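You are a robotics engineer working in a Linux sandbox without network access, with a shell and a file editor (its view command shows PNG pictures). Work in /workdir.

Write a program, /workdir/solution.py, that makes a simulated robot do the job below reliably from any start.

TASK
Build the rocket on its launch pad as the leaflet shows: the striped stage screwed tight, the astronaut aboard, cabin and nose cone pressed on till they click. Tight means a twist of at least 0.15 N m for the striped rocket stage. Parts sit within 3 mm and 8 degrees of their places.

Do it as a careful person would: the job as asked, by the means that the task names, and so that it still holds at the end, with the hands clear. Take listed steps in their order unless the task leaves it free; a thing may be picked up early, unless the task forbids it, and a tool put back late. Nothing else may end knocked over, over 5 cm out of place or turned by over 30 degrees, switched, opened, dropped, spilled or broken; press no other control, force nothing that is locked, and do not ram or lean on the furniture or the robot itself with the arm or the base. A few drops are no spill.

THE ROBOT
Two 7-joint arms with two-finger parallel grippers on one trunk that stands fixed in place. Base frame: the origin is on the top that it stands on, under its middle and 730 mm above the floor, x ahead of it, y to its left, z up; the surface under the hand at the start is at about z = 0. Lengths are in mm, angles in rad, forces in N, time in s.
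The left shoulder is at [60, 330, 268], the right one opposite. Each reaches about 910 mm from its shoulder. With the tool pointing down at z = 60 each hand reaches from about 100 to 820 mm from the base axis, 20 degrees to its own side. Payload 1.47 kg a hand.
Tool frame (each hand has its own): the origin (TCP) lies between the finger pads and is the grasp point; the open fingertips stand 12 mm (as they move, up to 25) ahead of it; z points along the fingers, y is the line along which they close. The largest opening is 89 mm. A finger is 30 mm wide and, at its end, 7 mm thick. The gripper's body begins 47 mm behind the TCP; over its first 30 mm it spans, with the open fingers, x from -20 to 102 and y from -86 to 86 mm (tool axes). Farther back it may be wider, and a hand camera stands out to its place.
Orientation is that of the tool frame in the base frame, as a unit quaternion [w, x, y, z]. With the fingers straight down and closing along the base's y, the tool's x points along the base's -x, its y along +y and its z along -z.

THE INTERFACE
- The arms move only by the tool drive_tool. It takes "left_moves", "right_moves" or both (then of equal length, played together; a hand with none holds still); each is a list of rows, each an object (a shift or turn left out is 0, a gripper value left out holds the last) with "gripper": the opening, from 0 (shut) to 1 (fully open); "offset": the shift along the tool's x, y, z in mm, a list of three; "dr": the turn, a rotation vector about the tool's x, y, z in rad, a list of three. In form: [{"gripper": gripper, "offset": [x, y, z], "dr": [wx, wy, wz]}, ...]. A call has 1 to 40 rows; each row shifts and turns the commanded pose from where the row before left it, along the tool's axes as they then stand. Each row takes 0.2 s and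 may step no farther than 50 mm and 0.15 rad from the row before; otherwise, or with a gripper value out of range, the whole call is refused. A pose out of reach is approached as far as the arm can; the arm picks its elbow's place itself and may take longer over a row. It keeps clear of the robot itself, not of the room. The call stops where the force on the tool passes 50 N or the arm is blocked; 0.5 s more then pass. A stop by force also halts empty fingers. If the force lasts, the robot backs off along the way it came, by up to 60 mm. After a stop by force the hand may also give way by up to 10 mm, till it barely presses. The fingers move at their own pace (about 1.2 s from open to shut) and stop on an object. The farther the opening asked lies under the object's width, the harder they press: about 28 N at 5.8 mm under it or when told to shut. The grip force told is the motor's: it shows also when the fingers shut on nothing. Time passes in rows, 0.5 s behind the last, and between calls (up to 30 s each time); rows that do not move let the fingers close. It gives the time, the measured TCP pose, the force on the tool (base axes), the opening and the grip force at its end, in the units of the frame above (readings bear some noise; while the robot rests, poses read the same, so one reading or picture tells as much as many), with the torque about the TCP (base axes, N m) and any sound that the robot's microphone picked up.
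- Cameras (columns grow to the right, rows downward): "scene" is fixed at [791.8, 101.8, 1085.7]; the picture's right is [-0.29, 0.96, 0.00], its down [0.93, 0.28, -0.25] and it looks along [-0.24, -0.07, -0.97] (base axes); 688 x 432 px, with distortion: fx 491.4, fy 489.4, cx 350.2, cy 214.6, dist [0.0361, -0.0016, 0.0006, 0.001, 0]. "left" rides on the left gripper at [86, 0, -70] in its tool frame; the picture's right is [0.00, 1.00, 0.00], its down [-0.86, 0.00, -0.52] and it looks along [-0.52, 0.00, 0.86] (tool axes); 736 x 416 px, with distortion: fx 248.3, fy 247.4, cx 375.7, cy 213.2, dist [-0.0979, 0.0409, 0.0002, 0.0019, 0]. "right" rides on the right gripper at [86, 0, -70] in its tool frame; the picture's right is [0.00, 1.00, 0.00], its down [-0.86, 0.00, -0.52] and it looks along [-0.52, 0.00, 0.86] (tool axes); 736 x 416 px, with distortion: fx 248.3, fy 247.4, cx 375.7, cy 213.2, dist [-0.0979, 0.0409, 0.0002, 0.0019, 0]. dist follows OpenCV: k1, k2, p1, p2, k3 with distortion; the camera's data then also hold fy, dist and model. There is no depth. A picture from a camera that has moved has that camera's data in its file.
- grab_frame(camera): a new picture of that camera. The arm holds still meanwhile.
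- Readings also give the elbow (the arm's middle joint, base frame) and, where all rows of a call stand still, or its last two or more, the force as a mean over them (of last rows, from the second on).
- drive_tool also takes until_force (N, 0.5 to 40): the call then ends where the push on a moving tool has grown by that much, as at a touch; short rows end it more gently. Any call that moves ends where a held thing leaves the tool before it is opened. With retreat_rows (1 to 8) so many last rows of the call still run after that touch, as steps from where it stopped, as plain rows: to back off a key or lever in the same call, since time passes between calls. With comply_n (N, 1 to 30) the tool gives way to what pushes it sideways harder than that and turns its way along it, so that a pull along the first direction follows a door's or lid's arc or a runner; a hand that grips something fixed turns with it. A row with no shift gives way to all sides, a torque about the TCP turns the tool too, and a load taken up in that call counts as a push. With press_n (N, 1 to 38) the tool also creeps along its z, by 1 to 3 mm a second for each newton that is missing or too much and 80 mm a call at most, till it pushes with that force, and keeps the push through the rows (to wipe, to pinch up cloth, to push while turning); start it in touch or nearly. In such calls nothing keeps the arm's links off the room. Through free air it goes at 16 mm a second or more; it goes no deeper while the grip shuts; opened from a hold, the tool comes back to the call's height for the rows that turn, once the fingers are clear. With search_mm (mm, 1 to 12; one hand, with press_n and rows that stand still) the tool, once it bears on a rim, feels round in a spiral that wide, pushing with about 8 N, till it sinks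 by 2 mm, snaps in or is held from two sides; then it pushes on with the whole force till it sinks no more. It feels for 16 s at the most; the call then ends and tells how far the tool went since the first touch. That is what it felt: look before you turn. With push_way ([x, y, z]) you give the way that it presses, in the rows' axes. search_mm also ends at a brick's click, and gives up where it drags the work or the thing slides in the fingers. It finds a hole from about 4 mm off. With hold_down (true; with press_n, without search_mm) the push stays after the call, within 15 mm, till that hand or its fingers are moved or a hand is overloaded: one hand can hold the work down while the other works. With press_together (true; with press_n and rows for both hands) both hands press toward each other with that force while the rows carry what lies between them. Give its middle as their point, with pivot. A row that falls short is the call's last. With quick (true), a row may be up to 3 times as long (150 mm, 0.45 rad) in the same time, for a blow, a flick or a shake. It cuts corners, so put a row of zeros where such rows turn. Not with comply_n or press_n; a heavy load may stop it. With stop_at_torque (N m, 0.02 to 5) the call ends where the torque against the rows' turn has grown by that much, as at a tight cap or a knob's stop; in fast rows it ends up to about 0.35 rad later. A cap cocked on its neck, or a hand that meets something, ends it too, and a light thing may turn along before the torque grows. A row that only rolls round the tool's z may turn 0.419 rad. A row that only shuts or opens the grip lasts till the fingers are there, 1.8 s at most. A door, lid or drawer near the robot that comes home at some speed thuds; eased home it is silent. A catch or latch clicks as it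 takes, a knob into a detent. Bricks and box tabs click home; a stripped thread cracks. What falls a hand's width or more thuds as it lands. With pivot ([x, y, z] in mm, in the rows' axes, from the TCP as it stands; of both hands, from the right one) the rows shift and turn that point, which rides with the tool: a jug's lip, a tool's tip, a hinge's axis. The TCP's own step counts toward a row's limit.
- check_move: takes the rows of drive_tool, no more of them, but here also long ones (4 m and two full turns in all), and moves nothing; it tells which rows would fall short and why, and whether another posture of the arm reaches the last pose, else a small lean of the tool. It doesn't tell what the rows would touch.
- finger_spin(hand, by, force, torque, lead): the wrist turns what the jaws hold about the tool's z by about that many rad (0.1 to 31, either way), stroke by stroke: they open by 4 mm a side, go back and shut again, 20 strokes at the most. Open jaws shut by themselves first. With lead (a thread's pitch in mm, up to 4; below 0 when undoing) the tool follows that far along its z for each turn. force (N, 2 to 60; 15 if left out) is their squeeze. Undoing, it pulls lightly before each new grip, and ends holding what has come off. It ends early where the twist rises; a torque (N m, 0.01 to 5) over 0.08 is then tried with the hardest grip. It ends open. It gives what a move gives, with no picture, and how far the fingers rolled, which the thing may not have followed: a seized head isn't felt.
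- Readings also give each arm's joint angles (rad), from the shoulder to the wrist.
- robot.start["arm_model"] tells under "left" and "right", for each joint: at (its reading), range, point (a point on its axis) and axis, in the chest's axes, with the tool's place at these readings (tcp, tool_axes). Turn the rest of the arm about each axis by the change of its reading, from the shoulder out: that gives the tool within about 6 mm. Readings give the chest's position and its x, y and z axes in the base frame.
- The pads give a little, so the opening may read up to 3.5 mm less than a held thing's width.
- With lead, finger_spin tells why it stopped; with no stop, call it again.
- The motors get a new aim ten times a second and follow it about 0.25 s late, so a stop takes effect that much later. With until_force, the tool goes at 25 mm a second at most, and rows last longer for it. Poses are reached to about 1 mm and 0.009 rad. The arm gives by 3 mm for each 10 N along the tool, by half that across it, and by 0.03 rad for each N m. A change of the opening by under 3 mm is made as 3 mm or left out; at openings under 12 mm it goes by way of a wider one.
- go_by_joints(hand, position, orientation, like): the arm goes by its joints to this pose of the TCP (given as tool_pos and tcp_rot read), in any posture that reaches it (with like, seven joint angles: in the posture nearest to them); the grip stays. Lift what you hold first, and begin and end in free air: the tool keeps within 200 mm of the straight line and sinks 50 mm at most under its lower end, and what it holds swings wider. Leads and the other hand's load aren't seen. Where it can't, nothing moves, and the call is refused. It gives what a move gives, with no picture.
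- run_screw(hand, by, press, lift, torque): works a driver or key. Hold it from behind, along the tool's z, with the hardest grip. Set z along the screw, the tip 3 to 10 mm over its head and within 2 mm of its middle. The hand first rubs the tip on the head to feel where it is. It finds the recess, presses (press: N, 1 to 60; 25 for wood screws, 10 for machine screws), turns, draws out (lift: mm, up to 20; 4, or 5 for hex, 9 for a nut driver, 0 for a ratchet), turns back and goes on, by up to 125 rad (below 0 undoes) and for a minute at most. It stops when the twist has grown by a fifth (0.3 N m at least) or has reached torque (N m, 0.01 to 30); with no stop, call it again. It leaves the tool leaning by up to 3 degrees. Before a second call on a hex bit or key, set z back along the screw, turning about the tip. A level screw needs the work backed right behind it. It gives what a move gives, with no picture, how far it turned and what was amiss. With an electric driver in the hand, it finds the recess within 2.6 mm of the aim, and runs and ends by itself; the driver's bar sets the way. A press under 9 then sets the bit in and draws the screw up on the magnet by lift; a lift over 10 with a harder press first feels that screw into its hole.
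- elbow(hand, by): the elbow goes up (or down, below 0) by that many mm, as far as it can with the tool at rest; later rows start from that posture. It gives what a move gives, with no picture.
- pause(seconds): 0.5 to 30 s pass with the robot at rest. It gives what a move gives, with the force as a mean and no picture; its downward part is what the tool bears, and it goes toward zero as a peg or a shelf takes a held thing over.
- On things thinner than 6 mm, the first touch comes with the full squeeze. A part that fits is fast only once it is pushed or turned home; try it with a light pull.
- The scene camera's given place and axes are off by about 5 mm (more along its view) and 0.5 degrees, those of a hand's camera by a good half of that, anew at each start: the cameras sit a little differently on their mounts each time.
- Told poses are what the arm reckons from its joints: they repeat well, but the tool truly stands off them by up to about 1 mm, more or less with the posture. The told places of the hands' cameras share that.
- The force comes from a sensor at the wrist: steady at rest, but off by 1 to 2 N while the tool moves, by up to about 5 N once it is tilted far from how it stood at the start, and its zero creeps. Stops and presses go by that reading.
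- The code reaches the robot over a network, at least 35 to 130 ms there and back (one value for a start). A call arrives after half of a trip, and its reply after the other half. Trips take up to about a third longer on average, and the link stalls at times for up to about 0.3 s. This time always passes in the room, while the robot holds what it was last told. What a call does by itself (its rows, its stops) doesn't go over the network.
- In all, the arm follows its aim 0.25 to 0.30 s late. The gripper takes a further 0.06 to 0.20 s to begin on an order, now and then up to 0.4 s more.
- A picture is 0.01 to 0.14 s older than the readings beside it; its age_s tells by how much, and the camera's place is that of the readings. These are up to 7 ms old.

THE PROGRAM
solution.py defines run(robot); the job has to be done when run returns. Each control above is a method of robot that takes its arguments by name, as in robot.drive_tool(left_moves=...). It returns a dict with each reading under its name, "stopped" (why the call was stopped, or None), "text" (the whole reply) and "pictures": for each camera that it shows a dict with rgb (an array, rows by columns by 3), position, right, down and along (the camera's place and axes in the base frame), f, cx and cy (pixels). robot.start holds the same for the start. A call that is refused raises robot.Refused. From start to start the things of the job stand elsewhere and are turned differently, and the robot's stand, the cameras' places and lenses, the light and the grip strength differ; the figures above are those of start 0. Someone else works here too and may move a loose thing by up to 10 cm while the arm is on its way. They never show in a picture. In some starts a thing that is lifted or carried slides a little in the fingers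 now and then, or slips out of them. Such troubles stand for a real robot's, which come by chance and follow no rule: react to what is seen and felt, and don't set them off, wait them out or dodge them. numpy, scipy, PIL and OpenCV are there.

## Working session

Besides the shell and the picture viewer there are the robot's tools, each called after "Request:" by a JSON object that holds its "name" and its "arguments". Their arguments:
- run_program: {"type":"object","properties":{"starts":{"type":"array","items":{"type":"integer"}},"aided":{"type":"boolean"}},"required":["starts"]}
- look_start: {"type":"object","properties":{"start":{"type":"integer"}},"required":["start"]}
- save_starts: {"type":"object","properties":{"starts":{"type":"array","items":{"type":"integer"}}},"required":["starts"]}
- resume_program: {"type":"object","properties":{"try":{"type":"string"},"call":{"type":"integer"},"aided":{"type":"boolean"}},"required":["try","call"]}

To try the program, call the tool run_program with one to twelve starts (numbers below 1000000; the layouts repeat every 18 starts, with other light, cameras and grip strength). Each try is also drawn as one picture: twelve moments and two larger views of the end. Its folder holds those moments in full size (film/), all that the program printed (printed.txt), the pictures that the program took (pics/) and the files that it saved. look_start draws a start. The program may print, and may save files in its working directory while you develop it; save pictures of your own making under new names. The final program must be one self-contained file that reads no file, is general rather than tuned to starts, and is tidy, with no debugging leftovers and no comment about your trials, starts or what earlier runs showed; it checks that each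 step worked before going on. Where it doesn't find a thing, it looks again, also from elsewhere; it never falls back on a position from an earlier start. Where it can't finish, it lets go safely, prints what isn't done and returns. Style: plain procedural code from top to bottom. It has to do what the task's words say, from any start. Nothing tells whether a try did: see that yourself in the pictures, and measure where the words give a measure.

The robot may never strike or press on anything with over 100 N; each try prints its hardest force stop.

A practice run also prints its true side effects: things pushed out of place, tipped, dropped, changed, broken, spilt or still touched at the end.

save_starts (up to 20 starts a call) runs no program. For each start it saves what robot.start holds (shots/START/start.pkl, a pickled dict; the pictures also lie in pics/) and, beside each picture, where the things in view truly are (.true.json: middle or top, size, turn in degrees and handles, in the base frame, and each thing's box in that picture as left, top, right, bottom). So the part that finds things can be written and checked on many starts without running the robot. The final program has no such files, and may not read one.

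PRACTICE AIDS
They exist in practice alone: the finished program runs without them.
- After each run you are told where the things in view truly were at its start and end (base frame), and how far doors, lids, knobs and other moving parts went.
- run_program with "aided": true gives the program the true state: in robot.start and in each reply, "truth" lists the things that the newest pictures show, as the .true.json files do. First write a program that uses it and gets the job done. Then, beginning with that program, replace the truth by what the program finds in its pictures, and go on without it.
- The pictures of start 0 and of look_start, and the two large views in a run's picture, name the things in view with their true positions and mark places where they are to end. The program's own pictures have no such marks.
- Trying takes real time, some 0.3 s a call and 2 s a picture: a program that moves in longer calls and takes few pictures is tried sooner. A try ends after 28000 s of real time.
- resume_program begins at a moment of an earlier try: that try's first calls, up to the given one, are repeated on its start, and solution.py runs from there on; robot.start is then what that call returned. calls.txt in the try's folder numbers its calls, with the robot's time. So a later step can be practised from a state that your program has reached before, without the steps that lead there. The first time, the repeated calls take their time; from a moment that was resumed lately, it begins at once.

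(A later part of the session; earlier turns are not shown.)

Request:
{"name": "run_program", "arguments": {"starts": [100,101,102,103,104,105,106,107,108]}}

```text
start 100: the program ran to its end; ended at 830 s after 527 calls; force stops 0; side effects: none; picture: runs/033_start100/film.png
truly, at the start (base frame, mm): launch pad middle [470.0, -77.0, 52.0], turned 126.0 degrees; rocket nozzle middle [649.0, -71.0, 12.0], turned 121.0 degrees; slotted tail section middle [292.0, -314.0, 22.0], turned -97.0 degrees; locking ring middle [624.0, -341.0, 12.0], turned -4.0 degrees; rocket fin middle [530.0, 177.0, 43.0], turned 89.0 degrees; rocket fin middle [480.0, 179.0, 43.0], turned 89.0 degrees; rocket fin middle [430.0, 180.0, 43.0], turned 89.0 degrees; rocket fin middle [380.0, 181.0, 43.0], turned 89.0 degrees; astronaut figure middle [388.0, 46.0, 23.0], turned 93.0 degrees; striped rocket stage middle [475.0, -524.0, 24.0], turned 174.0 degrees; rocket cabin middle [565.0, 383.0, 20.0], turned -159.0 degrees; nose cone middle [407.0, 387.0, 23.0], turned 134.0 degrees; hull board middle [468.0, -341.0, 6.0], turned 93.0 degrees; fin board middle [467.0, 240.0, 17.0], turned 89.0 degrees; toy rocket leaflet middle [184.0, -17.0, 133.0], turned 96.0 degrees
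truly, at the end (base frame, mm): launch pad middle [470.0, -77.0, 52.0], turned 127.0 degrees; rocket nozzle middle [470.0, -77.0, 24.0], turned 134.0 degrees; slotted tail section middle [470.0, -77.0, 58.0], turned -53.0 degrees; locking ring middle [471.0, -76.0, 85.0], turned 130.0 degrees; rocket fin middle [449.0, -48.0, 49.0], turned 127.0 degrees; rocket fin middle [499.0, -56.0, 49.0], turned 37.0 degrees; rocket fin middle [442.0, -98.0, 49.0], turned -143.0 degrees; rocket fin middle [492.0, -105.0, 49.0], turned -53.0 degrees; striped rocket stage middle [470.0, -77.0, 118.0], turned -180.0 degrees; rocket cabin middle [470.0, -77.0, 160.0], turned 87.0 degrees; nose cone middle [470.0, -77.0, 208.0], turned 178.0 degrees; green test lead middle [381.0, 490.0, 3.0]; green lead plug middle [281.0, 452.0, 7.0], turned 90.0 degrees; green lead plug middle [281.0, 528.0, 7.0], turned 90.0 degrees; hull board middle [468.0, -341.0, 6.0], turned 93.0 degrees; orange lead plug middle [282.0, 588.0, 7.0], turned 90.0 degrees
Not done: nothing

start 101: the program ran to its end; ended at 953 s after 587 calls; force stops 0; side effects: none; picture: runs/033_start101/film.png
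truly, at the start (base frame, mm): launch pad middle [462.0, -52.0, 52.0], turned 132.0 degrees; rocket nozzle middle [647.0, -424.0, 19.0], turned -77.0 degrees; slotted tail section middle [508.0, -307.0, 34.0], turned 173.0 degrees; locking ring middle [523.0, -466.0, 17.0], turned -25.0 degrees; rocket fin middle [560.0, 187.0, 43.0], turned 88.0 degrees; rocket fin middle [510.0, 189.0, 43.0], turned 88.0 degrees; rocket fin middle [460.0, 190.0, 43.0], turned 88.0 degrees; rocket fin middle [410.0, 191.0, 43.0], turned 88.0 degrees; striped rocket stage middle [375.0, -197.0, 29.0], turned 129.0 degrees; rocket cabin middle [440.0, 344.0, 32.0], turned -52.0 degrees; nose cone middle [593.0, 107.0, 25.0], turned 22.0 degrees; toy rocket leaflet middle [192.0, -35.0, 133.0], turned 93.0 degrees; fin board middle [497.0, 250.0, 17.0], turned 88.0 degrees; hull board middle [488.0, -381.0, 6.0], turned 97.0 degrees
truly, at the end (base frame, mm): launch pad middle [456.0, -120.0, 52.0], turned 146.0 degrees; rocket nozzle middle [456.0, -119.0, 24.0], turned -54.0 degrees; slotted tail section middle [455.0, -120.0, 58.0], turned -123.0 degrees; locking ring middle [456.0, -120.0, 85.0], turned 65.0 degrees; rocket fin middle [425.0, -100.0, 49.0], turned 147.0 degrees; rocket fin middle [475.0, -90.0, 49.0], turned 57.0 degrees; rocket fin middle [436.0, -150.0, 49.0], turned -123.0 degrees; rocket fin middle [485.0, -139.0, 49.0], turned -33.0 degrees; striped rocket stage middle [456.0, -120.0, 118.0], turned 131.0 degrees; rocket cabin middle [456.0, -120.0, 160.0], turned -107.0 degrees; nose cone middle [456.0, -120.0, 208.0], turned -4.0 degrees; green test lead middle [381.0, 490.0, 3.0]; green lead plug middle [281.0, 452.0, 7.0], turned 90.0 degrees;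 toy rocket leaflet middle [192.0, -35.0, 133.0], turned 93.0 degrees; green lead plug middle [281.0, 528.0, 7.0], turned 90.0 degrees; orange lead plug middle [282.0, 588.0, 7.0], turned 90.0 degrees
Not done: nothing

start 102: the program ran to its end; ended at 827 s after 493 calls; force stops 0; side effects: none; picture: runs/033_start102/film.png
truly, at the start (base frame, mm): launch pad middle [450.0, -32.0, 52.0], turned 125.0 degrees; rocket nozzle middle [512.0, -485.0, 20.0], turned 153.0 degrees; slotted tail section middle [639.0, -353.0, 27.0], turned 143.0 degrees; locking ring middle [384.0, -224.0, 17.0], turned 138.0 degrees; rocket fin middle [586.0, 252.0, 43.0], turned 100.0 degrees; rocket fin middle [537.0, 244.0, 43.0], turned 100.0 degrees; rocket fin middle [488.0, 236.0, 43.0], turned 100.0 degrees; rocket fin middle [438.0, 227.0, 43.0], turned 100.0 degrees; astronaut figure middle [655.0, 121.0, 23.0], turned -166.0 degrees; striped rocket stage middle [588.0, -131.0, 29.0], turned -175.0 degrees; rocket cabin middle [656.0, 425.0, 26.0], turned -60.0 degrees; nose cone middle [485.0, 108.0, 20.0], turned -35.0 degrees; fin board middle [512.0, 302.0, 17.0], turned 100.0 degrees; toy rocket leaflet middle [198.0, -2.0, 133.0], turned 93.0 degrees; hull board middle [471.0, -350.0, 6.0], turned 85.0 degrees
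truly, at the end (base frame, mm): launch pad middle [450.0, -32.0, 52.0], turned 125.0 degrees; rocket nozzle middle [449.0, -32.0, 24.0], turned -79.0 degrees; slotted tail section middle [450.0, -32.0, 58.0], turned -145.0 degrees; locking ring middle [450.0, -32.0, 85.0], turned 139.0 degrees; rocket fin middle [430.0, -3.0, 49.0], turned 125.0 degrees; rocket fin middle [479.0, -12.0, 49.0], turned 35.0 degrees; rocket fin middle [421.0, -53.0, 49.0], turned -145.0 degrees; rocket fin middle [471.0, -61.0, 49.0], turned -55.0 degrees; striped rocket stage middle [450.0, -32.0, 118.0], turned -151.0 degrees; rocket cabin middle [450.0, -32.0, 160.0], turned -119.0 degrees; nose cone middle [450.0, -32.0, 208.0], turned 78.0 degrees; green test lead middle [381.0, 540.0, 3.0]; green lead plug middle [281.0, 502.0, 7.0], turned 90.0 degrees; fin board middle [512.0, 302.0, 17.0], turned 100.0 degrees; green lead plug middle [281.0, 578.0, 7.0], turned 90.0 degrees; hull board middle [471.0, -350.0, 6.0], turned 85.0 degrees
Not done: nothing

start 103: the program ran to its end; ended at 65 s after 37 calls; force stops 0; side effects: none; picture: runs/033_start103/film.png
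truly, at the start (base frame, mm): launch pad middle [446.0, -51.0, 52.0], turned 165.0 degrees; rocket nozzle middle [426.0, -355.0, 24.0], turned -13.0 degrees; slotted tail section middle [366.0, -494.0, 29.0], turned 103.0 degrees; locking ring middle [599.0, -431.0, 17.0], turned 157.0 degrees; rocket fin middle [537.0, 172.0, 43.0], turned 78.0 degrees; rocket fin middle [488.0, 182.0, 43.0], turned 78.0 degrees; rocket fin middle [440.0, 193.0, 43.0], turned 78.0 degrees; rocket fin middle [391.0, 204.0, 43.0], turned 78.0 degrees; astronaut figure middle [526.0, 67.0, 23.0], turned 96.0 degrees; striped rocket stage middle [642.0, -307.0, 34.0], turned -52.0 degrees; rocket cabin middle [652.0, 269.0, 27.0], turned -164.0 degrees; nose cone middle [433.0, 437.0, 20.0], turned 93.0 degrees; hull board middle [477.0, -355.0, 6.0], turned 90.0 degrees; fin board middle [487.0, 245.0, 17.0], turned 78.0 degrees; toy rocket leaflet middle [182.0, -45.0, 133.0], turned 93.0 degrees
truly, at the end (base frame, mm): launch pad middle [446.0, -51.0, 52.0], turned 165.0 degrees; rocket nozzle middle [426.0, -355.0, 24.0], turned -13.0 degrees; slotted tail section middle [366.0, -494.0, 29.0], turned 103.0 degrees; locking ring middle [599.0, -431.0, 17.0], turned 157.0 degrees; rocket fin middle [537.0, 172.0, 43.0], turned 78.0 degrees; rocket fin middle [488.0, 182.0, 43.0], turned 78.0 degrees; rocket fin middle [440.0, 193.0, 43.0], turned 78.0 degrees; rocket fin middle [391.0, 204.0, 43.0], turned 78.0 degrees; astronaut figure middle [526.0, 67.0, 23.0], turned 96.0 degrees; striped rocket stage middle [642.0, -307.0, 34.0], turned -52.0 degrees; rocket cabin middle [652.0, 269.0, 27.0], turned -164.0 degrees; nose cone middle [433.0, 437.0, 20.0], turned 93.0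 degrees; green test lead middle [380.0, 490.0, 3.0]; green lead plug middle [280.0, 452.0, 7.0], turned 90.0 degrees; green lead plug middle [281.0, 528.0, 7.0], turned 90.0 degrees; hull board middle [477.0, -355.0, 6.0], turned 90.0 degrees
the launch pad is not to be seen
Not done: make_room pad, put_on nozzle, put_on tail, put_on fin 1, put_on fin 2, put_on fin 3, put_on fin 4, put_on ring, put_on stage, screw_tight stage, put_on cabin, press_home cabin, put_on astronaut, put_on nose, press_home nose

start 104: the program ran to its end; ended at 1085 s after 604 calls; force stops 0; side effects: none; picture: runs/033_start104/film.png
truly, at the start (base frame, mm): launch pad middle [385.0, 80.0, 52.0], turned 26.0 degrees; rocket nozzle middle [353.0, -248.0, 20.0], turned -108.0 degrees; slotted tail section middle [90.0, -117.0, 34.0], turned -136.0 degrees; locking ring middle [183.0, -262.0, 17.0], turned -169.0 degrees; rocket fin middle [639.0, 156.0, 43.0], turned 46.0 degrees; rocket fin middle [603.0, 191.0, 43.0], turned 46.0 degrees; rocket fin middle [567.0, 225.0, 43.0], turned 46.0 degrees; rocket fin middle [531.0, 259.0, 43.0], turned 46.0 degrees; astronaut figure middle [776.0, 121.0, 23.0], turned -135.0 degrees; striped rocket stage middle [262.0, -96.0, 41.0], turned 85.0 degrees; rocket cabin middle [671.0, 56.0, 26.0], turned -66.0 degrees; nose cone middle [736.0, 444.0, 20.0], turned -82.0 degrees; toy rocket leaflet middle [228.0, 256.0, 133.0], turned 41.0 degrees; fin board middle [635.0, 245.0, 17.0], turned 46.0 degrees; hull board middle [222.0, -164.0, 6.0], turned 41.0 degrees
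truly, at the end (base frame, mm): launch pad middle [384.0, 78.0, 52.0], turned 16.0 degrees; rocket nozzle middle [384.0, 78.0, 24.0], turned -11.0 degrees; slotted tail section middle [383.0, 78.0, 58.0], turned 16.0 degrees; locking ring middle [384.0, 78.0, 85.0], turned -49.0 degrees; rocket fin middle [418.0, 88.0, 49.0], turned 16.0 degrees; rocket fin middle [349.0, 69.0, 49.0], turned -165.0 degrees; rocket fin middle [393.0, 44.0, 49.0], turned -74.0 degrees; astronaut figure middle [384.0, 78.0, 175.0], turned -52.0 degrees; striped rocket stage middle [384.0, 78.0, 118.0], turned 72.0 degrees; rocket cabin middle [384.0, 78.0, 160.0], turned -158.0 degrees; nose cone middle [384.0, 78.0, 208.0], turned -9.0 degrees; toy rocket leaflet middle [241.0, 247.0, 133.0], turned 43.0 degrees; fin board middle [634.0, 245.0, 17.0], turned 46.0 degrees
put_on tail: the left hand can't bring the tail to the rocket
no free place for the tail
Not done: nothing

start 105: the program ran to its end; ended at 907 s after 544 calls; force stops 0; side effects: none; picture: runs/033_start105/film.png
truly, at the start (base frame, mm): launch pad middle [436.0, 56.0, 52.0], turned -148.0 degrees; rocket nozzle middle [356.0, -307.0, 24.0], turned -95.0 degrees; slotted tail section middle [434.0, -221.0, 34.0], turned 48.0 degrees; locking ring middle [468.0, -370.0, 14.0], turned 161.0 degrees; rocket fin middle [554.0, 330.0, 43.0], turned 87.0 degrees; rocket fin middle [504.0, 332.0, 43.0], turned 87.0 degrees; rocket fin middle [454.0, 335.0, 43.0], turned 87.0 degrees; rocket fin middle [404.0, 337.0, 43.0], turned 87.0 degrees; astronaut figure middle [638.0, 118.0, 23.0], turned -33.0 degrees; striped rocket stage middle [576.0, -56.0, 24.0], turned -18.0 degrees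; rocket cabin middle [605.0, 522.0, 28.0], turned -101.0 degrees; nose cone middle [465.0, 545.0, 23.0], turned 0.0 degrees; fin board middle [492.0, 394.0, 17.0], turned 87.0 degrees; toy rocket leaflet middle [190.0, 42.0, 133.0], turned 89.0 degrees; hull board middle [480.0, -240.0, 6.0], turned 89.0 degrees
truly, at the end (base frame, mm): launch pad middle [436.0, 56.0, 52.0], turned -147.0 degrees; rocket nozzle middle [436.0, 57.0, 24.0], turned -52.0 degrees; slotted tail section middle [436.0, 57.0, 58.0], turned 123.0 degrees; locking ring middle [436.0, 56.0, 85.0], turned -65.0 degrees; rocket fin middle [417.0, 87.0, 49.0], turned 123.0 degrees; rocket fin middle [466.0, 76.0, 49.0], turned 33.0 degrees; rocket fin middle [406.0, 37.0, 49.0], turned -147.0 degrees; rocket fin middle [455.0, 27.0, 49.0], turned -57.0 degrees; striped rocket stage middle [436.0, 56.0, 118.0], turned -112.0 degrees; rocket cabin middle [436.0, 56.0, 160.0], turned -79.0 degrees; nose cone middle [436.0, 56.0, 208.0], turned -14.0 degrees; toy rocket leaflet middle [190.0, 42.0, 133.0], turned 89.0 degrees; hull board middle [480.0, -240.0, 6.0], turned 89.0 degrees; fin board middle [491.0, 394.0, 17.0], turned 87.0 degrees
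Not done: nothing

start 106: the program ran to its end; ended at 875 s after 525 calls; force stops 0; side effects: none; picture: runs/033_start106/film.png
truly, at the start (base frame, mm): launch pad middle [455.0, 6.0, 52.0], turned 93.0 degrees; rocket nozzle middle [543.0, -163.0, 24.0], turned 14.0 degrees; slotted tail section middle [458.0, -335.0, 34.0], turned 123.0 degrees; locking ring middle [632.0, 1.0, 5.0], turned -168.0 degrees; rocket fin middle [551.0, 275.0, 43.0], turned 84.0 degrees; rocket fin middle [501.0, 280.0, 43.0], turned 84.0 degrees; rocket fin middle [451.0, 285.0, 43.0], turned 84.0 degrees; rocket fin middle [401.0, 290.0, 43.0], turned 84.0 degrees; astronaut figure middle [586.0, 118.0, 23.0], turned 166.0 degrees; striped rocket stage middle [467.0, -85.0, 29.0], turned -179.0 degrees; rocket cabin middle [392.0, 150.0, 20.0], turned -92.0 degrees; nose cone middle [335.0, 526.0, 20.0], turned -178.0 degrees; toy rocket leaflet middle [180.0, -2.0, 133.0], turned 93.0 degrees; fin board middle [492.0, 342.0, 17.0], turned 84.0 degrees; hull board middle [505.0, -247.0, 6.0], turned 85.0 degrees
truly, at the end (base frame, mm): launch pad middle [454.0, 5.0, 52.0], turned 94.0 degrees; rocket nozzle middle [454.0, 6.0, 24.0], turned 35.0 degrees; slotted tail section middle [454.0, 5.0, 58.0], turned -177.0 degrees; locking ring middle [455.0, 5.0, 85.0], turned -180.0 degrees; rocket fin middle [452.0, 41.0, 49.0], turned 93.0 degrees; rocket fin middle [419.0, 3.0, 49.0], turned -177.0 degrees; rocket fin middle [490.0, 7.0, 49.0], turned 3.0 degrees; rocket fin middle [456.0, -31.0, 49.0], turned -87.0 degrees; striped rocket stage middle [454.0, 5.0, 118.0], turned -94.0 degrees; rocket cabin middle [454.0, 5.0, 160.0],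 turned -107.0 degrees; nose cone middle [454.0, 5.0, 208.0], turned -136.0 degrees; toy rocket leaflet middle [180.0, -5.0, 133.0], turned 93.0 degrees; fin board middle [491.0, 343.0, 17.0], turned 84.0 degrees; hull board middle [505.0, -247.0, 6.0], turned 85.0 degrees
put_on ring: the ring is no longer where it was
Not done: nothing

start 107: the program ran to its end; ended at 885 s after 535 calls; force stops 0; side effects: none; picture: runs/033_start107/film.png
truly, at the start (base frame, mm): launch pad middle [484.0, 42.0, 52.0], turned -81.0 degrees; rocket nozzle middle [431.0, -78.0, 12.0], turned 90.0 degrees; slotted tail section middle [405.0, -275.0, 34.0], turned -39.0 degrees; locking ring middle [643.0, -294.0, 17.0], turned -136.0 degrees; rocket fin middle [550.0, 279.0, 43.0], turned 90.0 degrees; rocket fin middle [500.0, 279.0, 43.0], turned 90.0 degrees; rocket fin middle [450.0, 279.0, 43.0], turned 90.0 degrees; rocket fin middle [400.0, 279.0, 43.0], turned 90.0 degrees; astronaut figure middle [670.0, 347.0, 23.0], turned -38.0 degrees; striped rocket stage middle [514.0, -459.0, 29.0], turned -39.0 degrees; rocket cabin middle [504.0, 475.0, 27.0], turned 179.0 degrees; nose cone middle [398.0, 185.0, 20.0], turned -174.0 degrees; toy rocket leaflet middle [184.0, 26.0, 133.0], turned 83.0 degrees; hull board middle [510.0, -301.0, 6.0], turned 70.0 degrees; fin board middle [485.0, 340.0, 17.0], turned 90.0 degrees
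truly, at the end (base frame, mm): launch pad middle [485.0, 43.0, 52.0], turned -80.0 degrees; rocket nozzle middle [484.0, 43.0, 24.0], turned 94.0 degrees; slotted tail section middle [485.0, 43.0, 58.0], turned 9.0 degrees; locking ring middle [485.0, 43.0, 85.0], turned -117.0 degrees; rocket fin middle [479.0, 78.0, 49.0], turned 99.0 degrees; rocket fin middle [450.0, 38.0, 49.0], turned -172.0 degrees; rocket fin middle [520.0, 49.0, 49.0], turned 9.0 degrees; rocket fin middle [491.0, 8.0, 49.0], turned -81.0 degrees; striped rocket stage middle [485.0, 43.0, 118.0], turned 21.0 degrees; rocket cabin middle [485.0, 43.0, 160.0], turned 60.0 degrees; nose cone middle [485.0, 43.0, 208.0], turned -48.0 degrees; hull board middle [510.0, -301.0, 6.0], turned 70.0 degrees; toy rocket leaflet middle [184.0, 26.0, 133.0], turned 83.0 degrees; fin board middle [484.0, 340.0, 17.0], turned 90.0 degrees
put_on stage: the stage is no longer where it was
Not done: nothing

start 108: the program ran to its end; ended at 911 s after 531 calls; force stops 0; side effects: none; picture: runs/033_start108/film.png
truly, at the start (base frame, mm): launch pad middle [457.0, 16.0, 52.0], turned 115.0 degrees; rocket nozzle middle [441.0, -149.0, 12.0], turned -55.0 degrees; slotted tail section middle [431.0, -313.0, 34.0], turned -164.0 degrees; locking ring middle [534.0, -254.0, 17.0], turned 102.0 degrees; rocket fin middle [587.0, 275.0, 43.0], turned 85.0 degrees; rocket fin middle [537.0, 279.0, 43.0], turned 85.0 degrees; rocket fin middle [488.0, 283.0, 43.0], turned 85.0 degrees; rocket fin middle [438.0, 287.0, 43.0], turned 85.0 degrees; astronaut figure middle [451.0, 170.0, 23.0], turned -25.0 degrees; striped rocket stage middle [647.0, -34.0, 29.0], turned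 164.0 degrees; rocket cabin middle [592.0, 122.0, 20.0], turned 91.0 degrees; nose cone middle [398.0, 404.0, 31.0], turned -147.0 degrees; toy rocket leaflet middle [174.0, 6.0, 133.0], turned 89.0 degrees; hull board middle [491.0, -296.0, 6.0], turned 88.0 degrees; fin board middle [527.0, 341.0, 17.0], turned 85.0 degrees
truly, at the end (base frame, mm): launch pad middle [456.0, 16.0, 52.0], turned 115.0 degrees; rocket nozzle middle [456.0, 16.0, 24.0], turned -81.0 degrees; slotted tail section middle [457.0, 16.0, 58.0], turned -154.0 degrees; locking ring middle [457.0, 16.0, 85.0], turned 147.0 degrees; rocket fin middle [441.0, 48.0, 49.0], turned 116.0 degrees; rocket fin middle [489.0, 32.0, 49.0], turned 26.0 degrees; rocket fin middle [425.0, 0.0, 49.0], turned -154.0 degrees; rocket fin middle [473.0, -16.0, 49.0], turned -64.0 degrees; striped rocket stage middle [456.0, 16.0, 118.0], turned 168.0 degrees; rocket cabin middle [456.0, 16.0, 160.0], turned 78.0 degrees; nose cone middle [456.0, 16.0, 208.0], turned 30.0 degrees; toy rocket leaflet middle [174.0, 6.0, 133.0], turned 89.0 degrees; hull board middle [491.0, -296.0, 6.0], turned 88.0 degrees; fin board middle [527.0, 341.0, 17.0], turned 85.0 degrees
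Not done: nothing
```

```bash
cd /workdir; ls runs/033_start103 runs/033_start103/pics; head -c 1500 runs/033_start103/calls.txt; cat runs/033_start103/pics/*003*.json | head -c 1500
```

```text
runs/033_start103:
calls.txt
film
film.png
pics
printed.txt
solution.py

runs/033_start103/pics:
000_left.json
000_left.png
000_right.json
000_right.png
000_scene.json
000_scene.png
006_left.json
006_left.png
009_left.json
009_left.png
011_left.json
011_left.png
015_right.json
015_right.png
017_right.json
017_right.png
020_right.json
020_right.png
023_scene.json
023_scene.png
026_left.json
026_left.png
028_left.json
028_left.png
031_left.json
031_left.png
033_left.json
033_left.png
037_right.json
037_right.png
039_right.json
039_right.png
042_right.json
042_right.png
044_right.json
044_right.png
047_scene.json
047_scene.png
1 0.8 s drive_tool
2 1.9 s drive_tool
3 6.1 s go_by_joints
4 9.8 s go_by_joints
5 9.9 s grab_frame
6 13.1 s go_by_joints
7 13.2 s grab_frame
8 16.4 s go_by_joints
9 16.5 s grab_frame
10 18.8 s go_by_joints
11 20.4 s go_by_joints
12 20.5 s grab_frame
13 23.7 s go_by_joints
14 23.8 s grab_frame
15 26.9 s go_by_joints
16 27.0 s grab_frame
17 29.2 s go_by_joints
18 29.4 s grab_frame
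19 35.0 s go_by_joints
20 35.2 s grab_frame
21 37.0 s go_by_joints
22 37.1 s grab_frame
23 42.8 s go_by_joints
24 42.9 s grab_frame
25 45.8 s go_by_joints
26 45.9 s grab_frame
27 48.4 s go_by_joints
28 51.2 s go_by_joints
29 51.3 s grab_frame
30 53.1 s go_by_joints
31 53.3 s grab_frame
32 58.9 s go_by_joints
33 59.0 s grab_frame
34 61.9 s go_by_joints
35 62.0 s grab_frame
36 64.6 s go_by_joints
37 64.7 s grab_framecat: 'runs/033_start103/pics/*003*.json': No such file or directory
```

View /workdir/runs/033_start103/film.png

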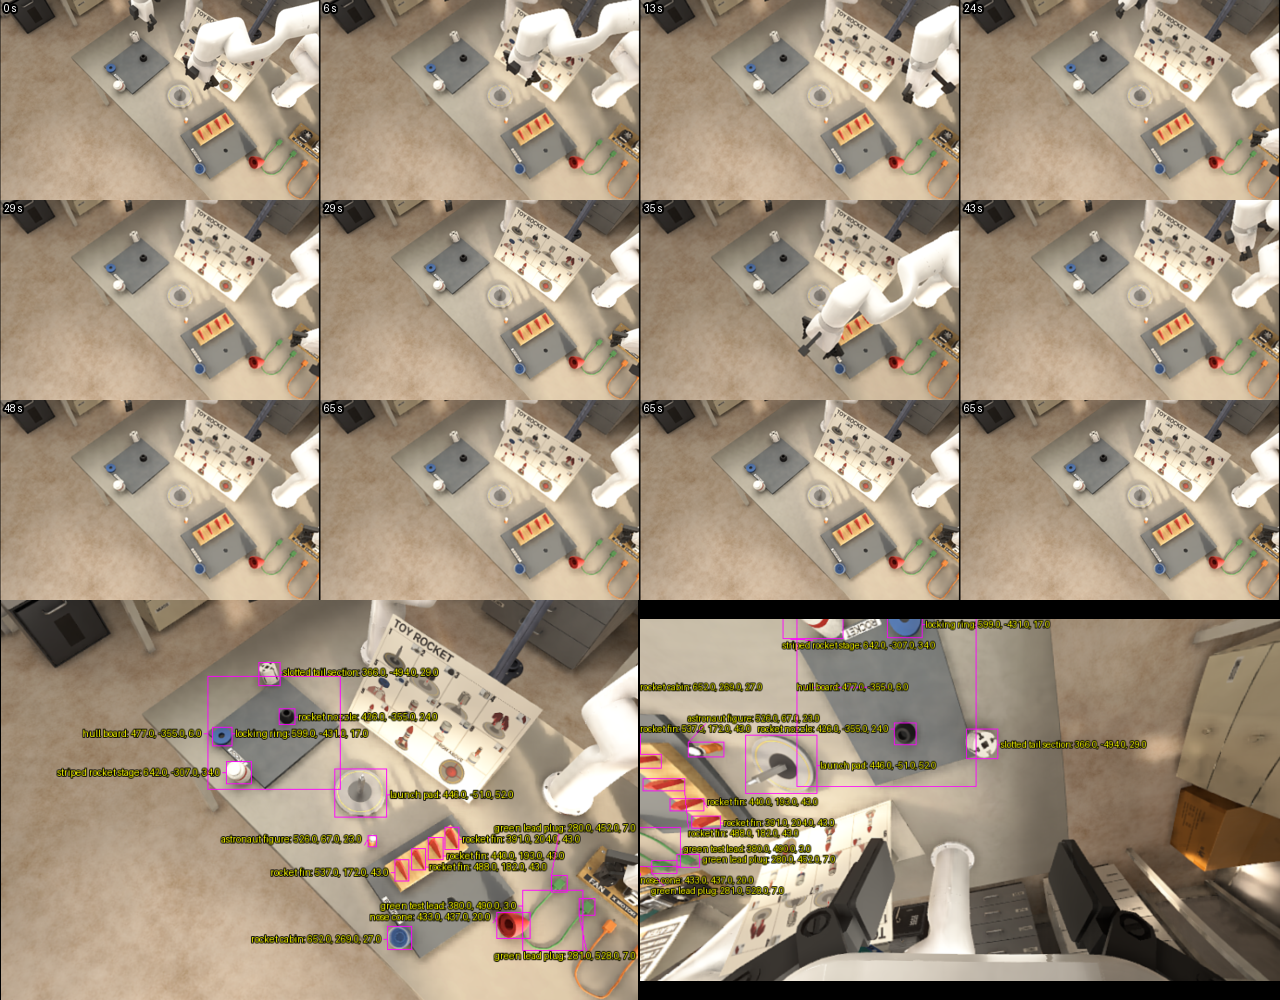

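View /workdir/runs/033_start101/film.png

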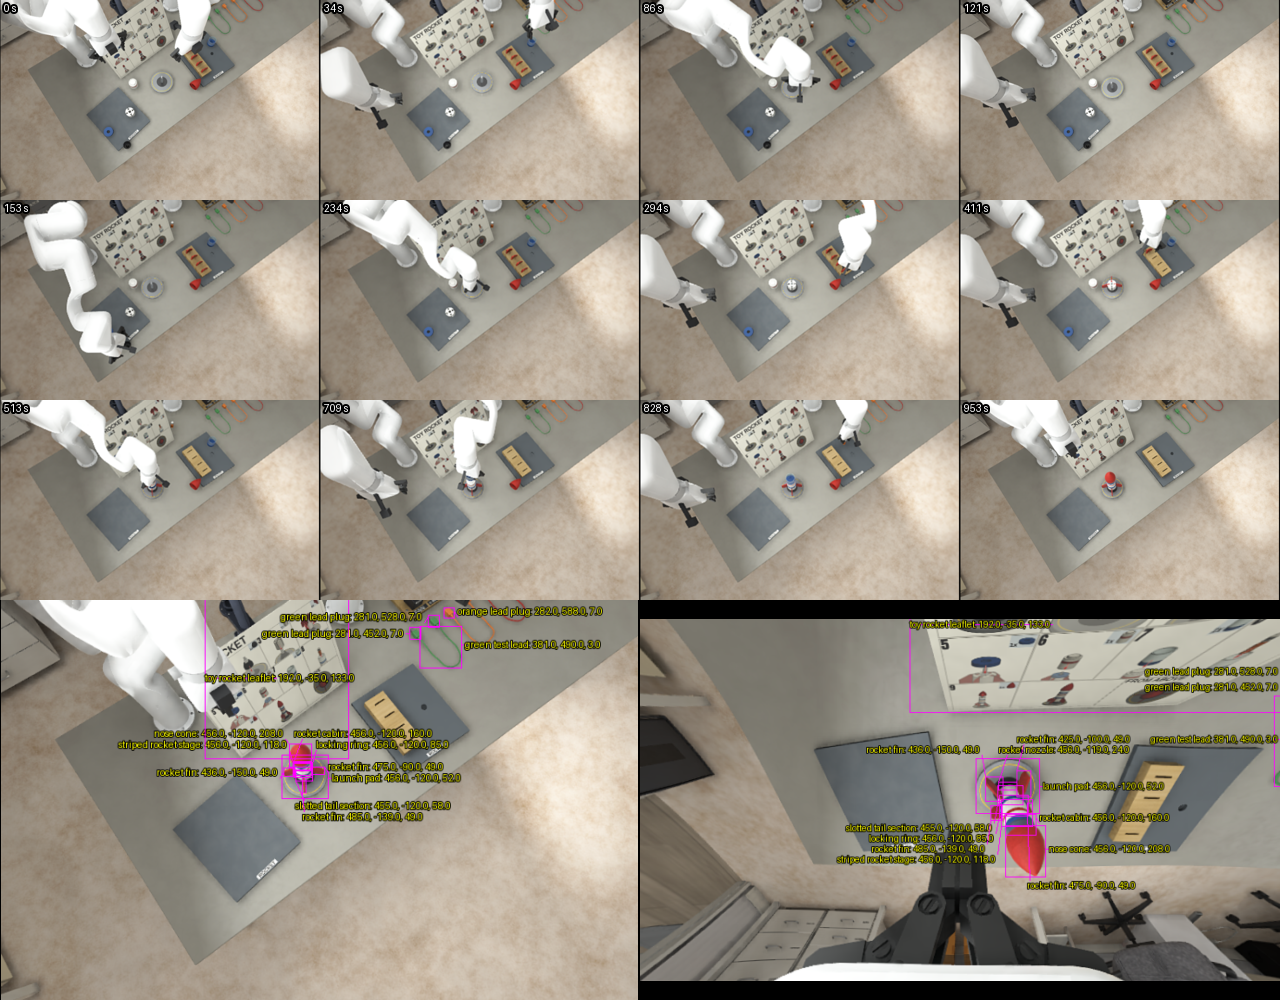

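```bash
cd /workdir && cat runs/033_start103/pics/006_left.json; python3 - <<'EOF'
import cv2,glob,numpy as np
fs=[f for f in sorted(glob.glob('/workdir/runs/033_start103/pics/*.png')) if '000' not in f][:8]
ims=[cv2.resize(cv2.imread(f),(736,416)) for f in fs]
cv2.imwrite('/workdir/tmp/a.png',np.vstack([np.hstack(ims[i:i+2]) for i in range(0,8,2)]))
fs=[f for f in sorted(glob.glob('/workdir/runs/033_start101/pics/*.png')) if '000' not in f][9:33]
ims=[cv2.putText(cv2.resize(cv2.imread(f),(368,208)),f.split('/')[-1],(3,14),0,.5,(0,255,255)) for f in fs]
cv2.imwrite('/workdir/tmp/b.png',np.vstack([np.hstack(ims[i:i+4]) for i in range(0,24,4)]))
EOF
cat tmp/stop.py tmp/all27.sh tmp/t27.py
```

```text
{"position": [626.2, -31.9, 468.9], "right": [-0.5197, -0.8544, 0.0017], "down": [-0.8355, 0.5087, 0.2082], "along": [-0.1787, 0.1068, -0.9781], "f": 248.3, "cx": 375.7, "cy": 213.2, "fy": 247.4, "dist": [-0.0979, 0.0409, 0.0002, 0.0019, 0], "model": "radial", "age_s": 0.135}STOP_AT = 3
cd /workdir; export OMP_NUM_THREADS=1
python3 tmp/t27.py $1 18 19 20 21 22 23 24 25 26 > tmp/o1.txt 2>&1 & python3 tmp/t27.py $1 27 28 29 30 31 32 33 34 35 > tmp/o2.txt 2>&1; wait; paste tmp/o1.txt tmp/o2.txt
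# cached survey states; usage: t27.py names starts...
src=open('/workdir/tmp/t11.py').read();exec(src[:src.index("if __name__")])
import os
names=sys.argv[1].split(',')
if os.environ.get('P'): exec(open(os.environ['P']).read())
for s in map(int,sys.argv[2:]):
    STATE['things'].clear();sh=load(f'01[67]_start{s}');T=truths(s);line=[];t0=time.time()
    f=f'/workdir/tmp/cache_{s}.pkl'
    if not os.path.exists(f):
        gauge_table(sh);note('stand',np.eye(4))
        for ns in (('leaflet',),('fin board','hull board'),('pad',),None,('nozzle',),('stage','tail'),('cabin','ring'),('nose',),('astronaut',)):
            if ns is None:
                calibrate([n for n in FURNITURE[1:] if n in STATE['things']],sh,(8,5,3,2,1.5))
                for k,n in enumerate(FINS): note(n,pose_of('fin board')@shift(-84.6,-65+50*k,13))
                continue
            for n,(q,p) in search(ns,sh,np.array([420.,0,0]),680).items(): note(n,p)
        pickle.dump(({n:t['pose'] for n,t in STATE['things'].items()},STATE['mount error'],STATE['table']),open(f,'wb'))
    poses,STATE['mount error'],STATE['table']=pickle.load(open(f,'rb'));STATE['things'].clear()
    order=list(itertools.chain(*LOOK_ALIKES))
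    for n,p in poses.items():
        if n not in order or order.index(n)<min(order.index(m) for m in names): note(n,p)
    found=search(names,sh,np.array([420.,0,0]),680)
    for name in names:
        tr=[t for t in T if t[0]==name][0]
        if name not in found: line.append(f'{name}: NONE!!');continue
        q,p=found[name];S=SHAPES[name]
        d=np.linalg.norm((carry(p,S['middle'])-tr[2]['centre'])[:2]);tilt=np.degrees(np.arccos(p[2,2]))-tr[2]['tilt']
        line.append(f"{name[:4]} {q:.2f} {d:.0f}/{tilt:.0f} (t{tr[2]['tilt']} z{tr[2]['centre'][2]:.0f})"+('!!' if d>12 else '?' if abs(tilt)>15 else ''))
    print(s,' | '.join(line),f'{time.time()-t0:.0f}s',flush=True)
```

View /workdir/tmp/a.png

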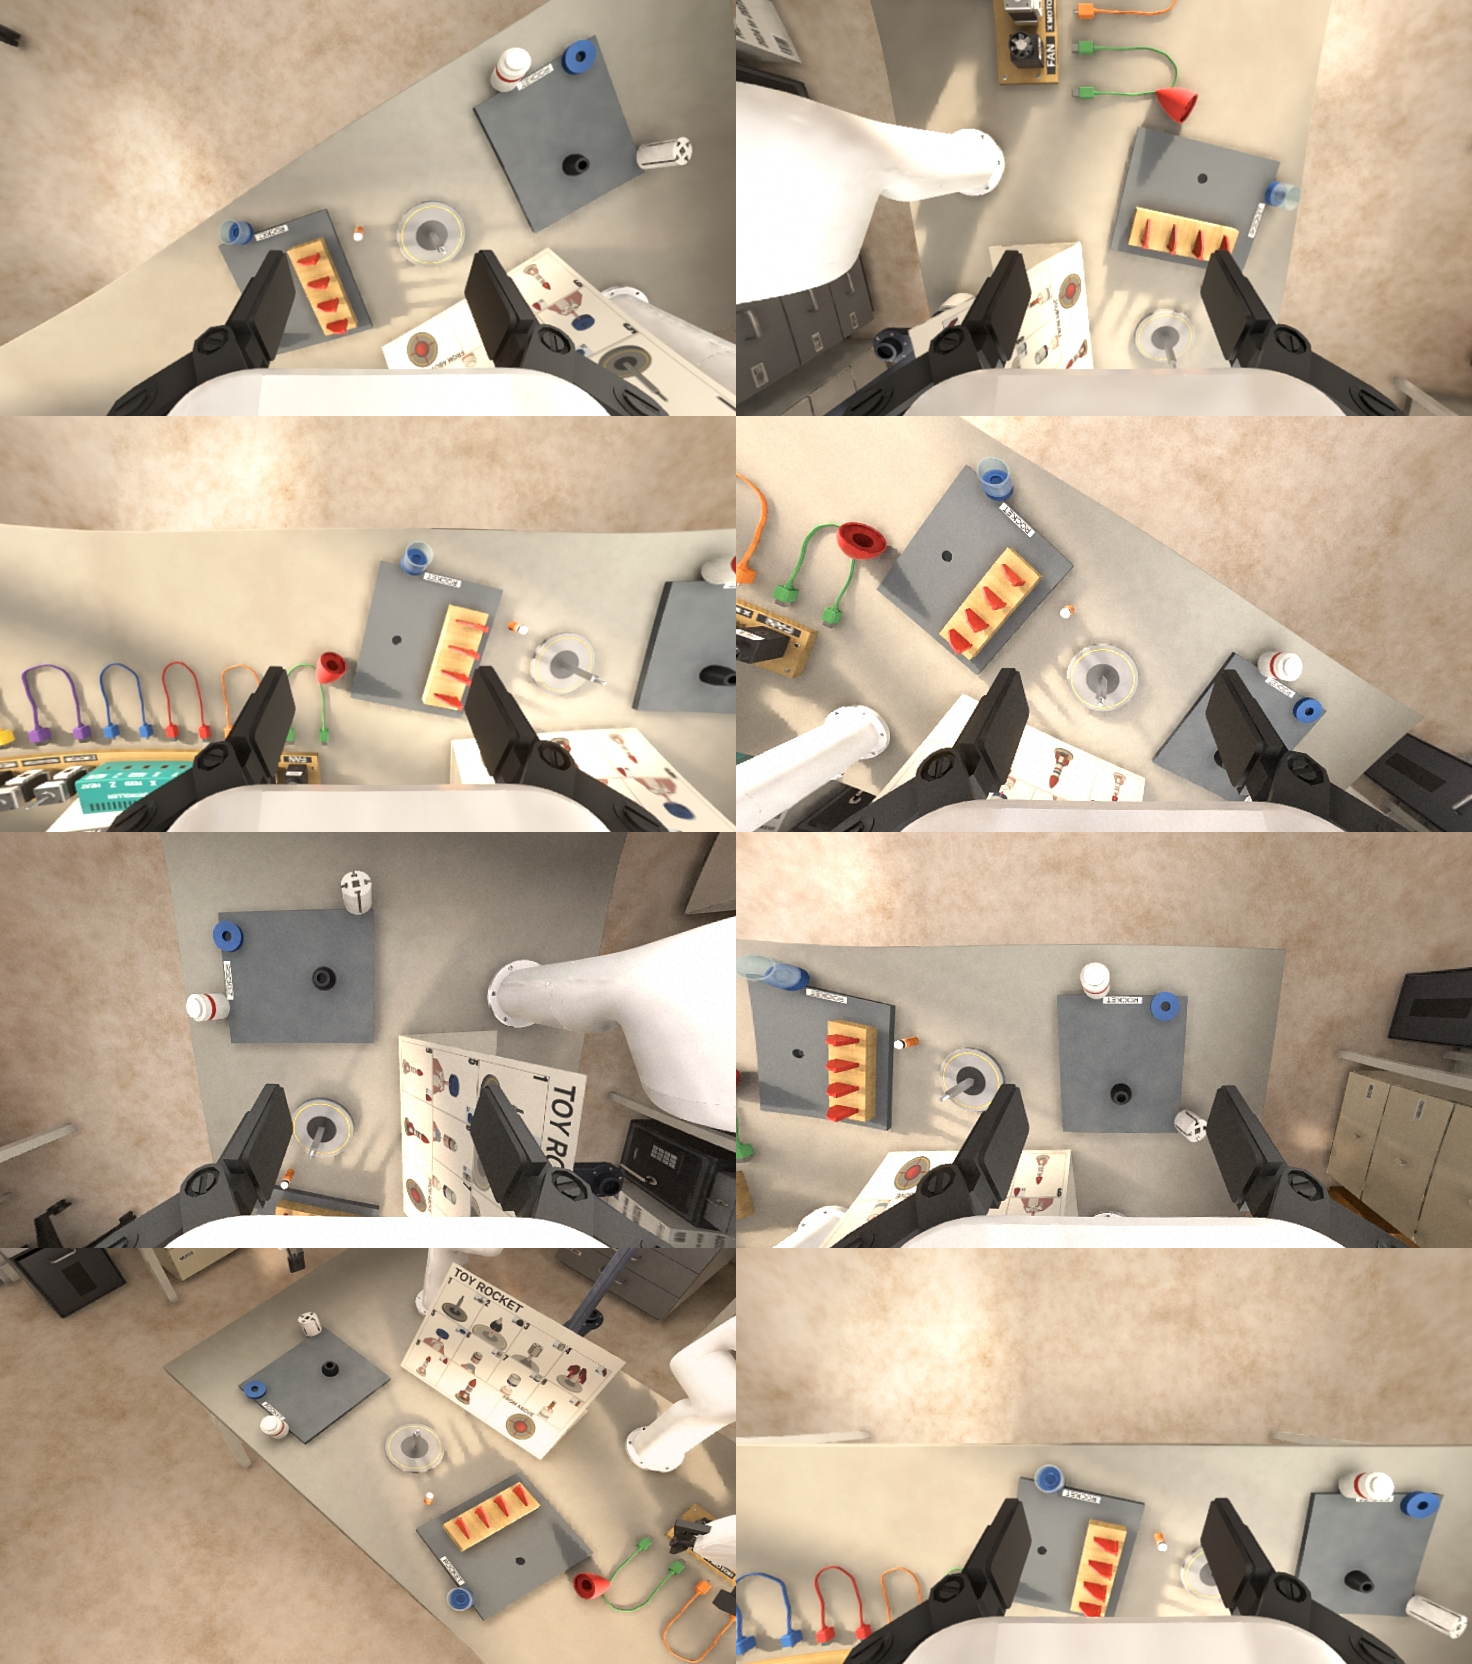

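View /workdir/tmp/b.png

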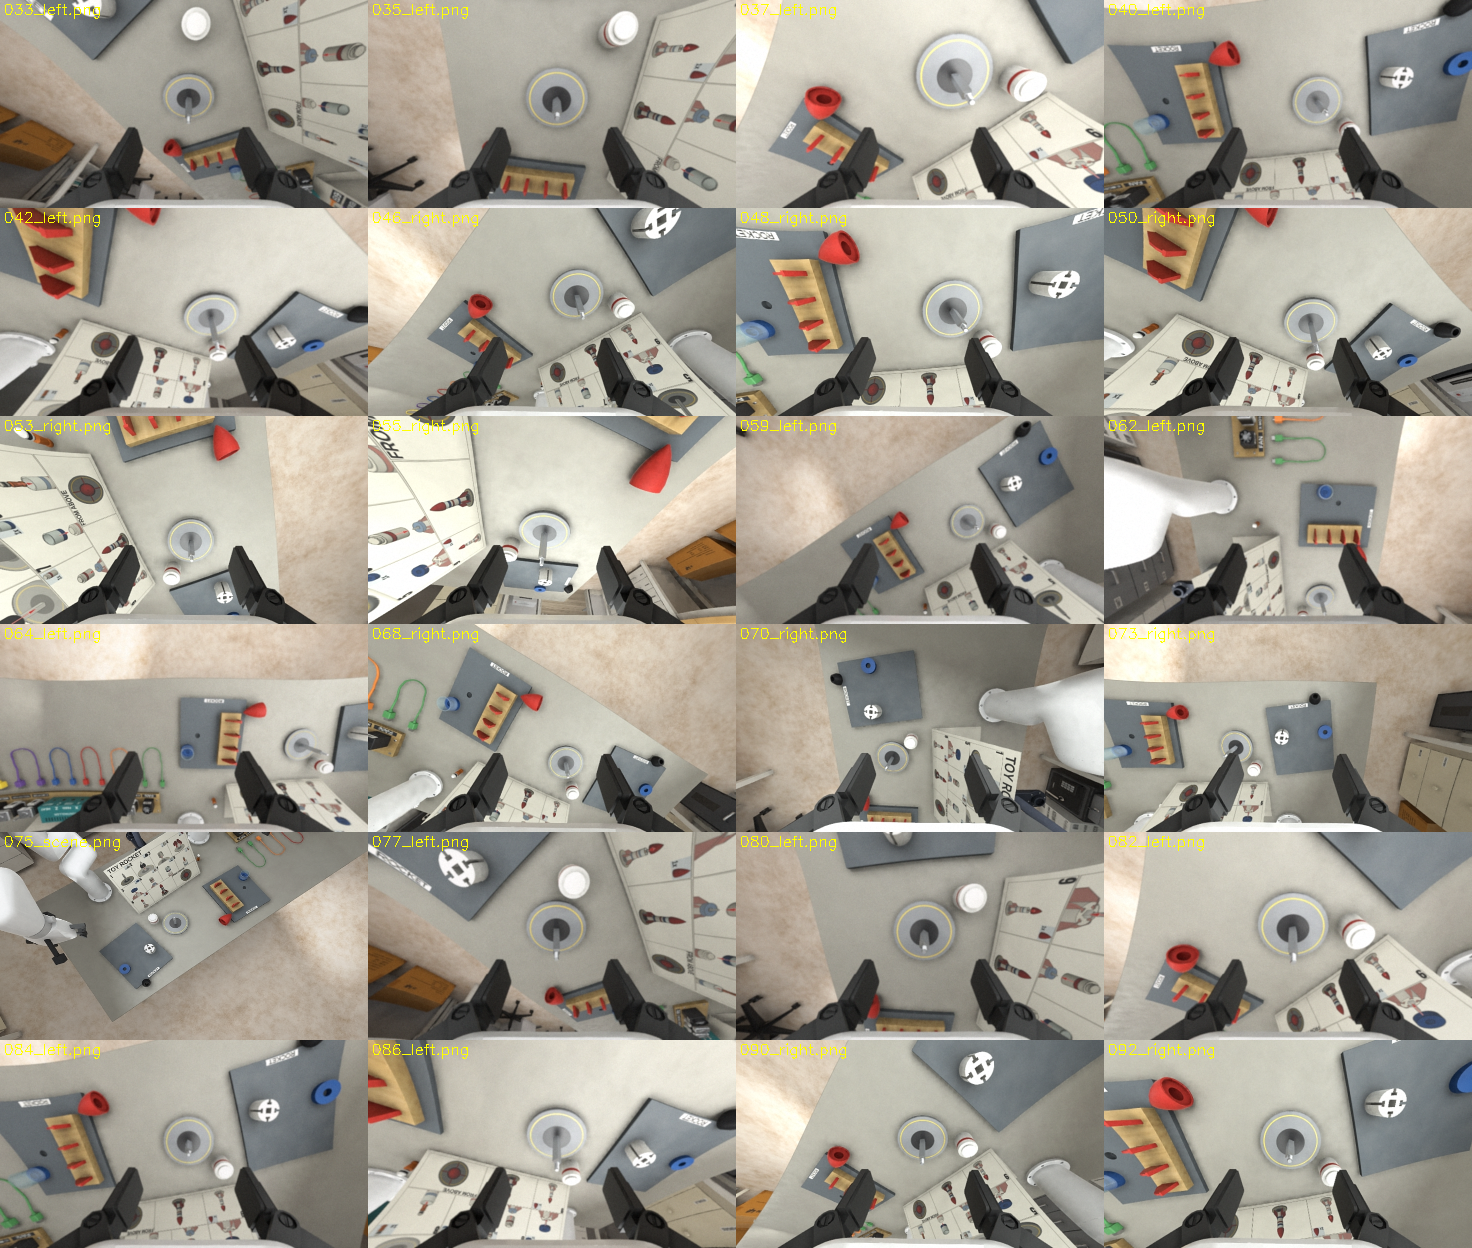

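Request:
{"name": "save_starts", "arguments": {"starts": [200,201,202,203,204,205,206,207,208,209,210,211,212,213,214,215,216,217,218,219]}}

```text
shots/200: start.pkl, pics/000_scene.true.json, pics/000_right.true.json, pics/000_left.true.json
shots/201: start.pkl, pics/000_scene.true.json, pics/000_right.true.json, pics/000_left.true.json
shots/202: start.pkl, pics/000_scene.true.json, pics/000_right.true.json, pics/000_left.true.json
shots/203: start.pkl, pics/000_scene.true.json, pics/000_right.true.json, pics/000_left.true.json
shots/204: start.pkl, pics/000_scene.true.json, pics/000_right.true.json, pics/000_left.true.json
shots/205: start.pkl, pics/000_scene.true.json, pics/000_right.true.json, pics/000_left.true.json
shots/206: start.pkl, pics/000_scene.true.json, pics/000_right.true.json, pics/000_left.true.json
shots/207: start.pkl, pics/000_scene.true.json, pics/000_right.true.json, pics/000_left.true.json
shots/208: start.pkl, pics/000_scene.true.json, pics/000_right.true.json, pics/000_left.true.json
shots/209: start.pkl, pics/000_scene.true.json, pics/000_right.true.json, pics/000_left.true.json
shots/210: start.pkl, pics/000_scene.true.json, pics/000_right.true.json, pics/000_left.true.json
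shots/211: start.pkl, pics/000_scene.true.json, pics/000_right.true.json, pics/000_left.true.json
shots/212: start.pkl, pics/000_scene.true.json, pics/000_right.true.json, pics/000_left.true.json
shots/213: start.pkl, pics/000_scene.true.json, pics/000_right.true.json, pics/000_left.true.json
shots/214: start.pkl, pics/000_scene.true.json, pics/000_right.true.json, pics/000_left.true.json
shots/215: start.pkl, pics/000_scene.true.json, pics/000_right.true.json, pics/000_left.true.json
shots/216: start.pkl, pics/000_scene.true.json, pics/000_right.true.json, pics/000_left.true.json
shots/217: start.pkl, pics/000_scene.true.json, pics/000_right.true.json, pics/000_left.true.json
shots/218: start.pkl, pics/000_scene.true.json, pics/000_right.true.json, pics/000_left.true.json
shots/219: start.pkl, pics/000_scene.true.json, pics/000_right.true.json, pics/000_left.true.json
```

Request:
{"name": "save_starts", "arguments": {"starts": [220,221,222,223,224,225,226,227,228,229,230,231,232,233,234,235,236,237,238,239]}}

```text
shots/220: start.pkl, pics/000_scene.true.json, pics/000_right.true.json, pics/000_left.true.json
shots/221: start.pkl, pics/000_scene.true.json, pics/000_right.true.json, pics/000_left.true.json
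shots/222: start.pkl, pics/000_scene.true.json, pics/000_right.true.json, pics/000_left.true.json
shots/223: start.pkl, pics/000_scene.true.json, pics/000_right.true.json, pics/000_left.true.json
shots/224: start.pkl, pics/000_scene.true.json, pics/000_right.true.json, pics/000_left.true.json
shots/225: start.pkl, pics/000_scene.true.json, pics/000_right.true.json, pics/000_left.true.json
shots/226: start.pkl, pics/000_scene.true.json, pics/000_right.true.json, pics/000_left.true.json
shots/227: start.pkl, pics/000_scene.true.json, pics/000_right.true.json, pics/000_left.true.json
shots/228: start.pkl, pics/000_scene.true.json, pics/000_right.true.json, pics/000_left.true.json
shots/229: start.pkl, pics/000_scene.true.json, pics/000_right.true.json, pics/000_left.true.json
shots/230: start.pkl, pics/000_scene.true.json, pics/000_right.true.json, pics/000_left.true.json
shots/231: start.pkl, pics/000_scene.true.json, pics/000_right.true.json, pics/000_left.true.json
shots/232: start.pkl, pics/000_scene.true.json, pics/000_right.true.json, pics/000_left.true.json
shots/233: start.pkl, pics/000_scene.true.json, pics/000_right.true.json, pics/000_left.true.json
shots/234: start.pkl, pics/000_scene.true.json, pics/000_right.true.json, pics/000_left.true.json
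shots/235: start.pkl, pics/000_scene.true.json, pics/000_right.true.json, pics/000_left.true.json
shots/236: start.pkl, pics/000_scene.true.json, pics/000_right.true.json, pics/000_left.true.json
shots/237: start.pkl, pics/000_scene.true.json, pics/000_right.true.json, pics/000_left.true.json
shots/238: start.pkl, pics/000_scene.true.json, pics/000_right.true.json, pics/000_left.true.json
shots/239: start.pkl, pics/000_scene.true.json, pics/000_right.true.json, pics/000_left.true.json
```

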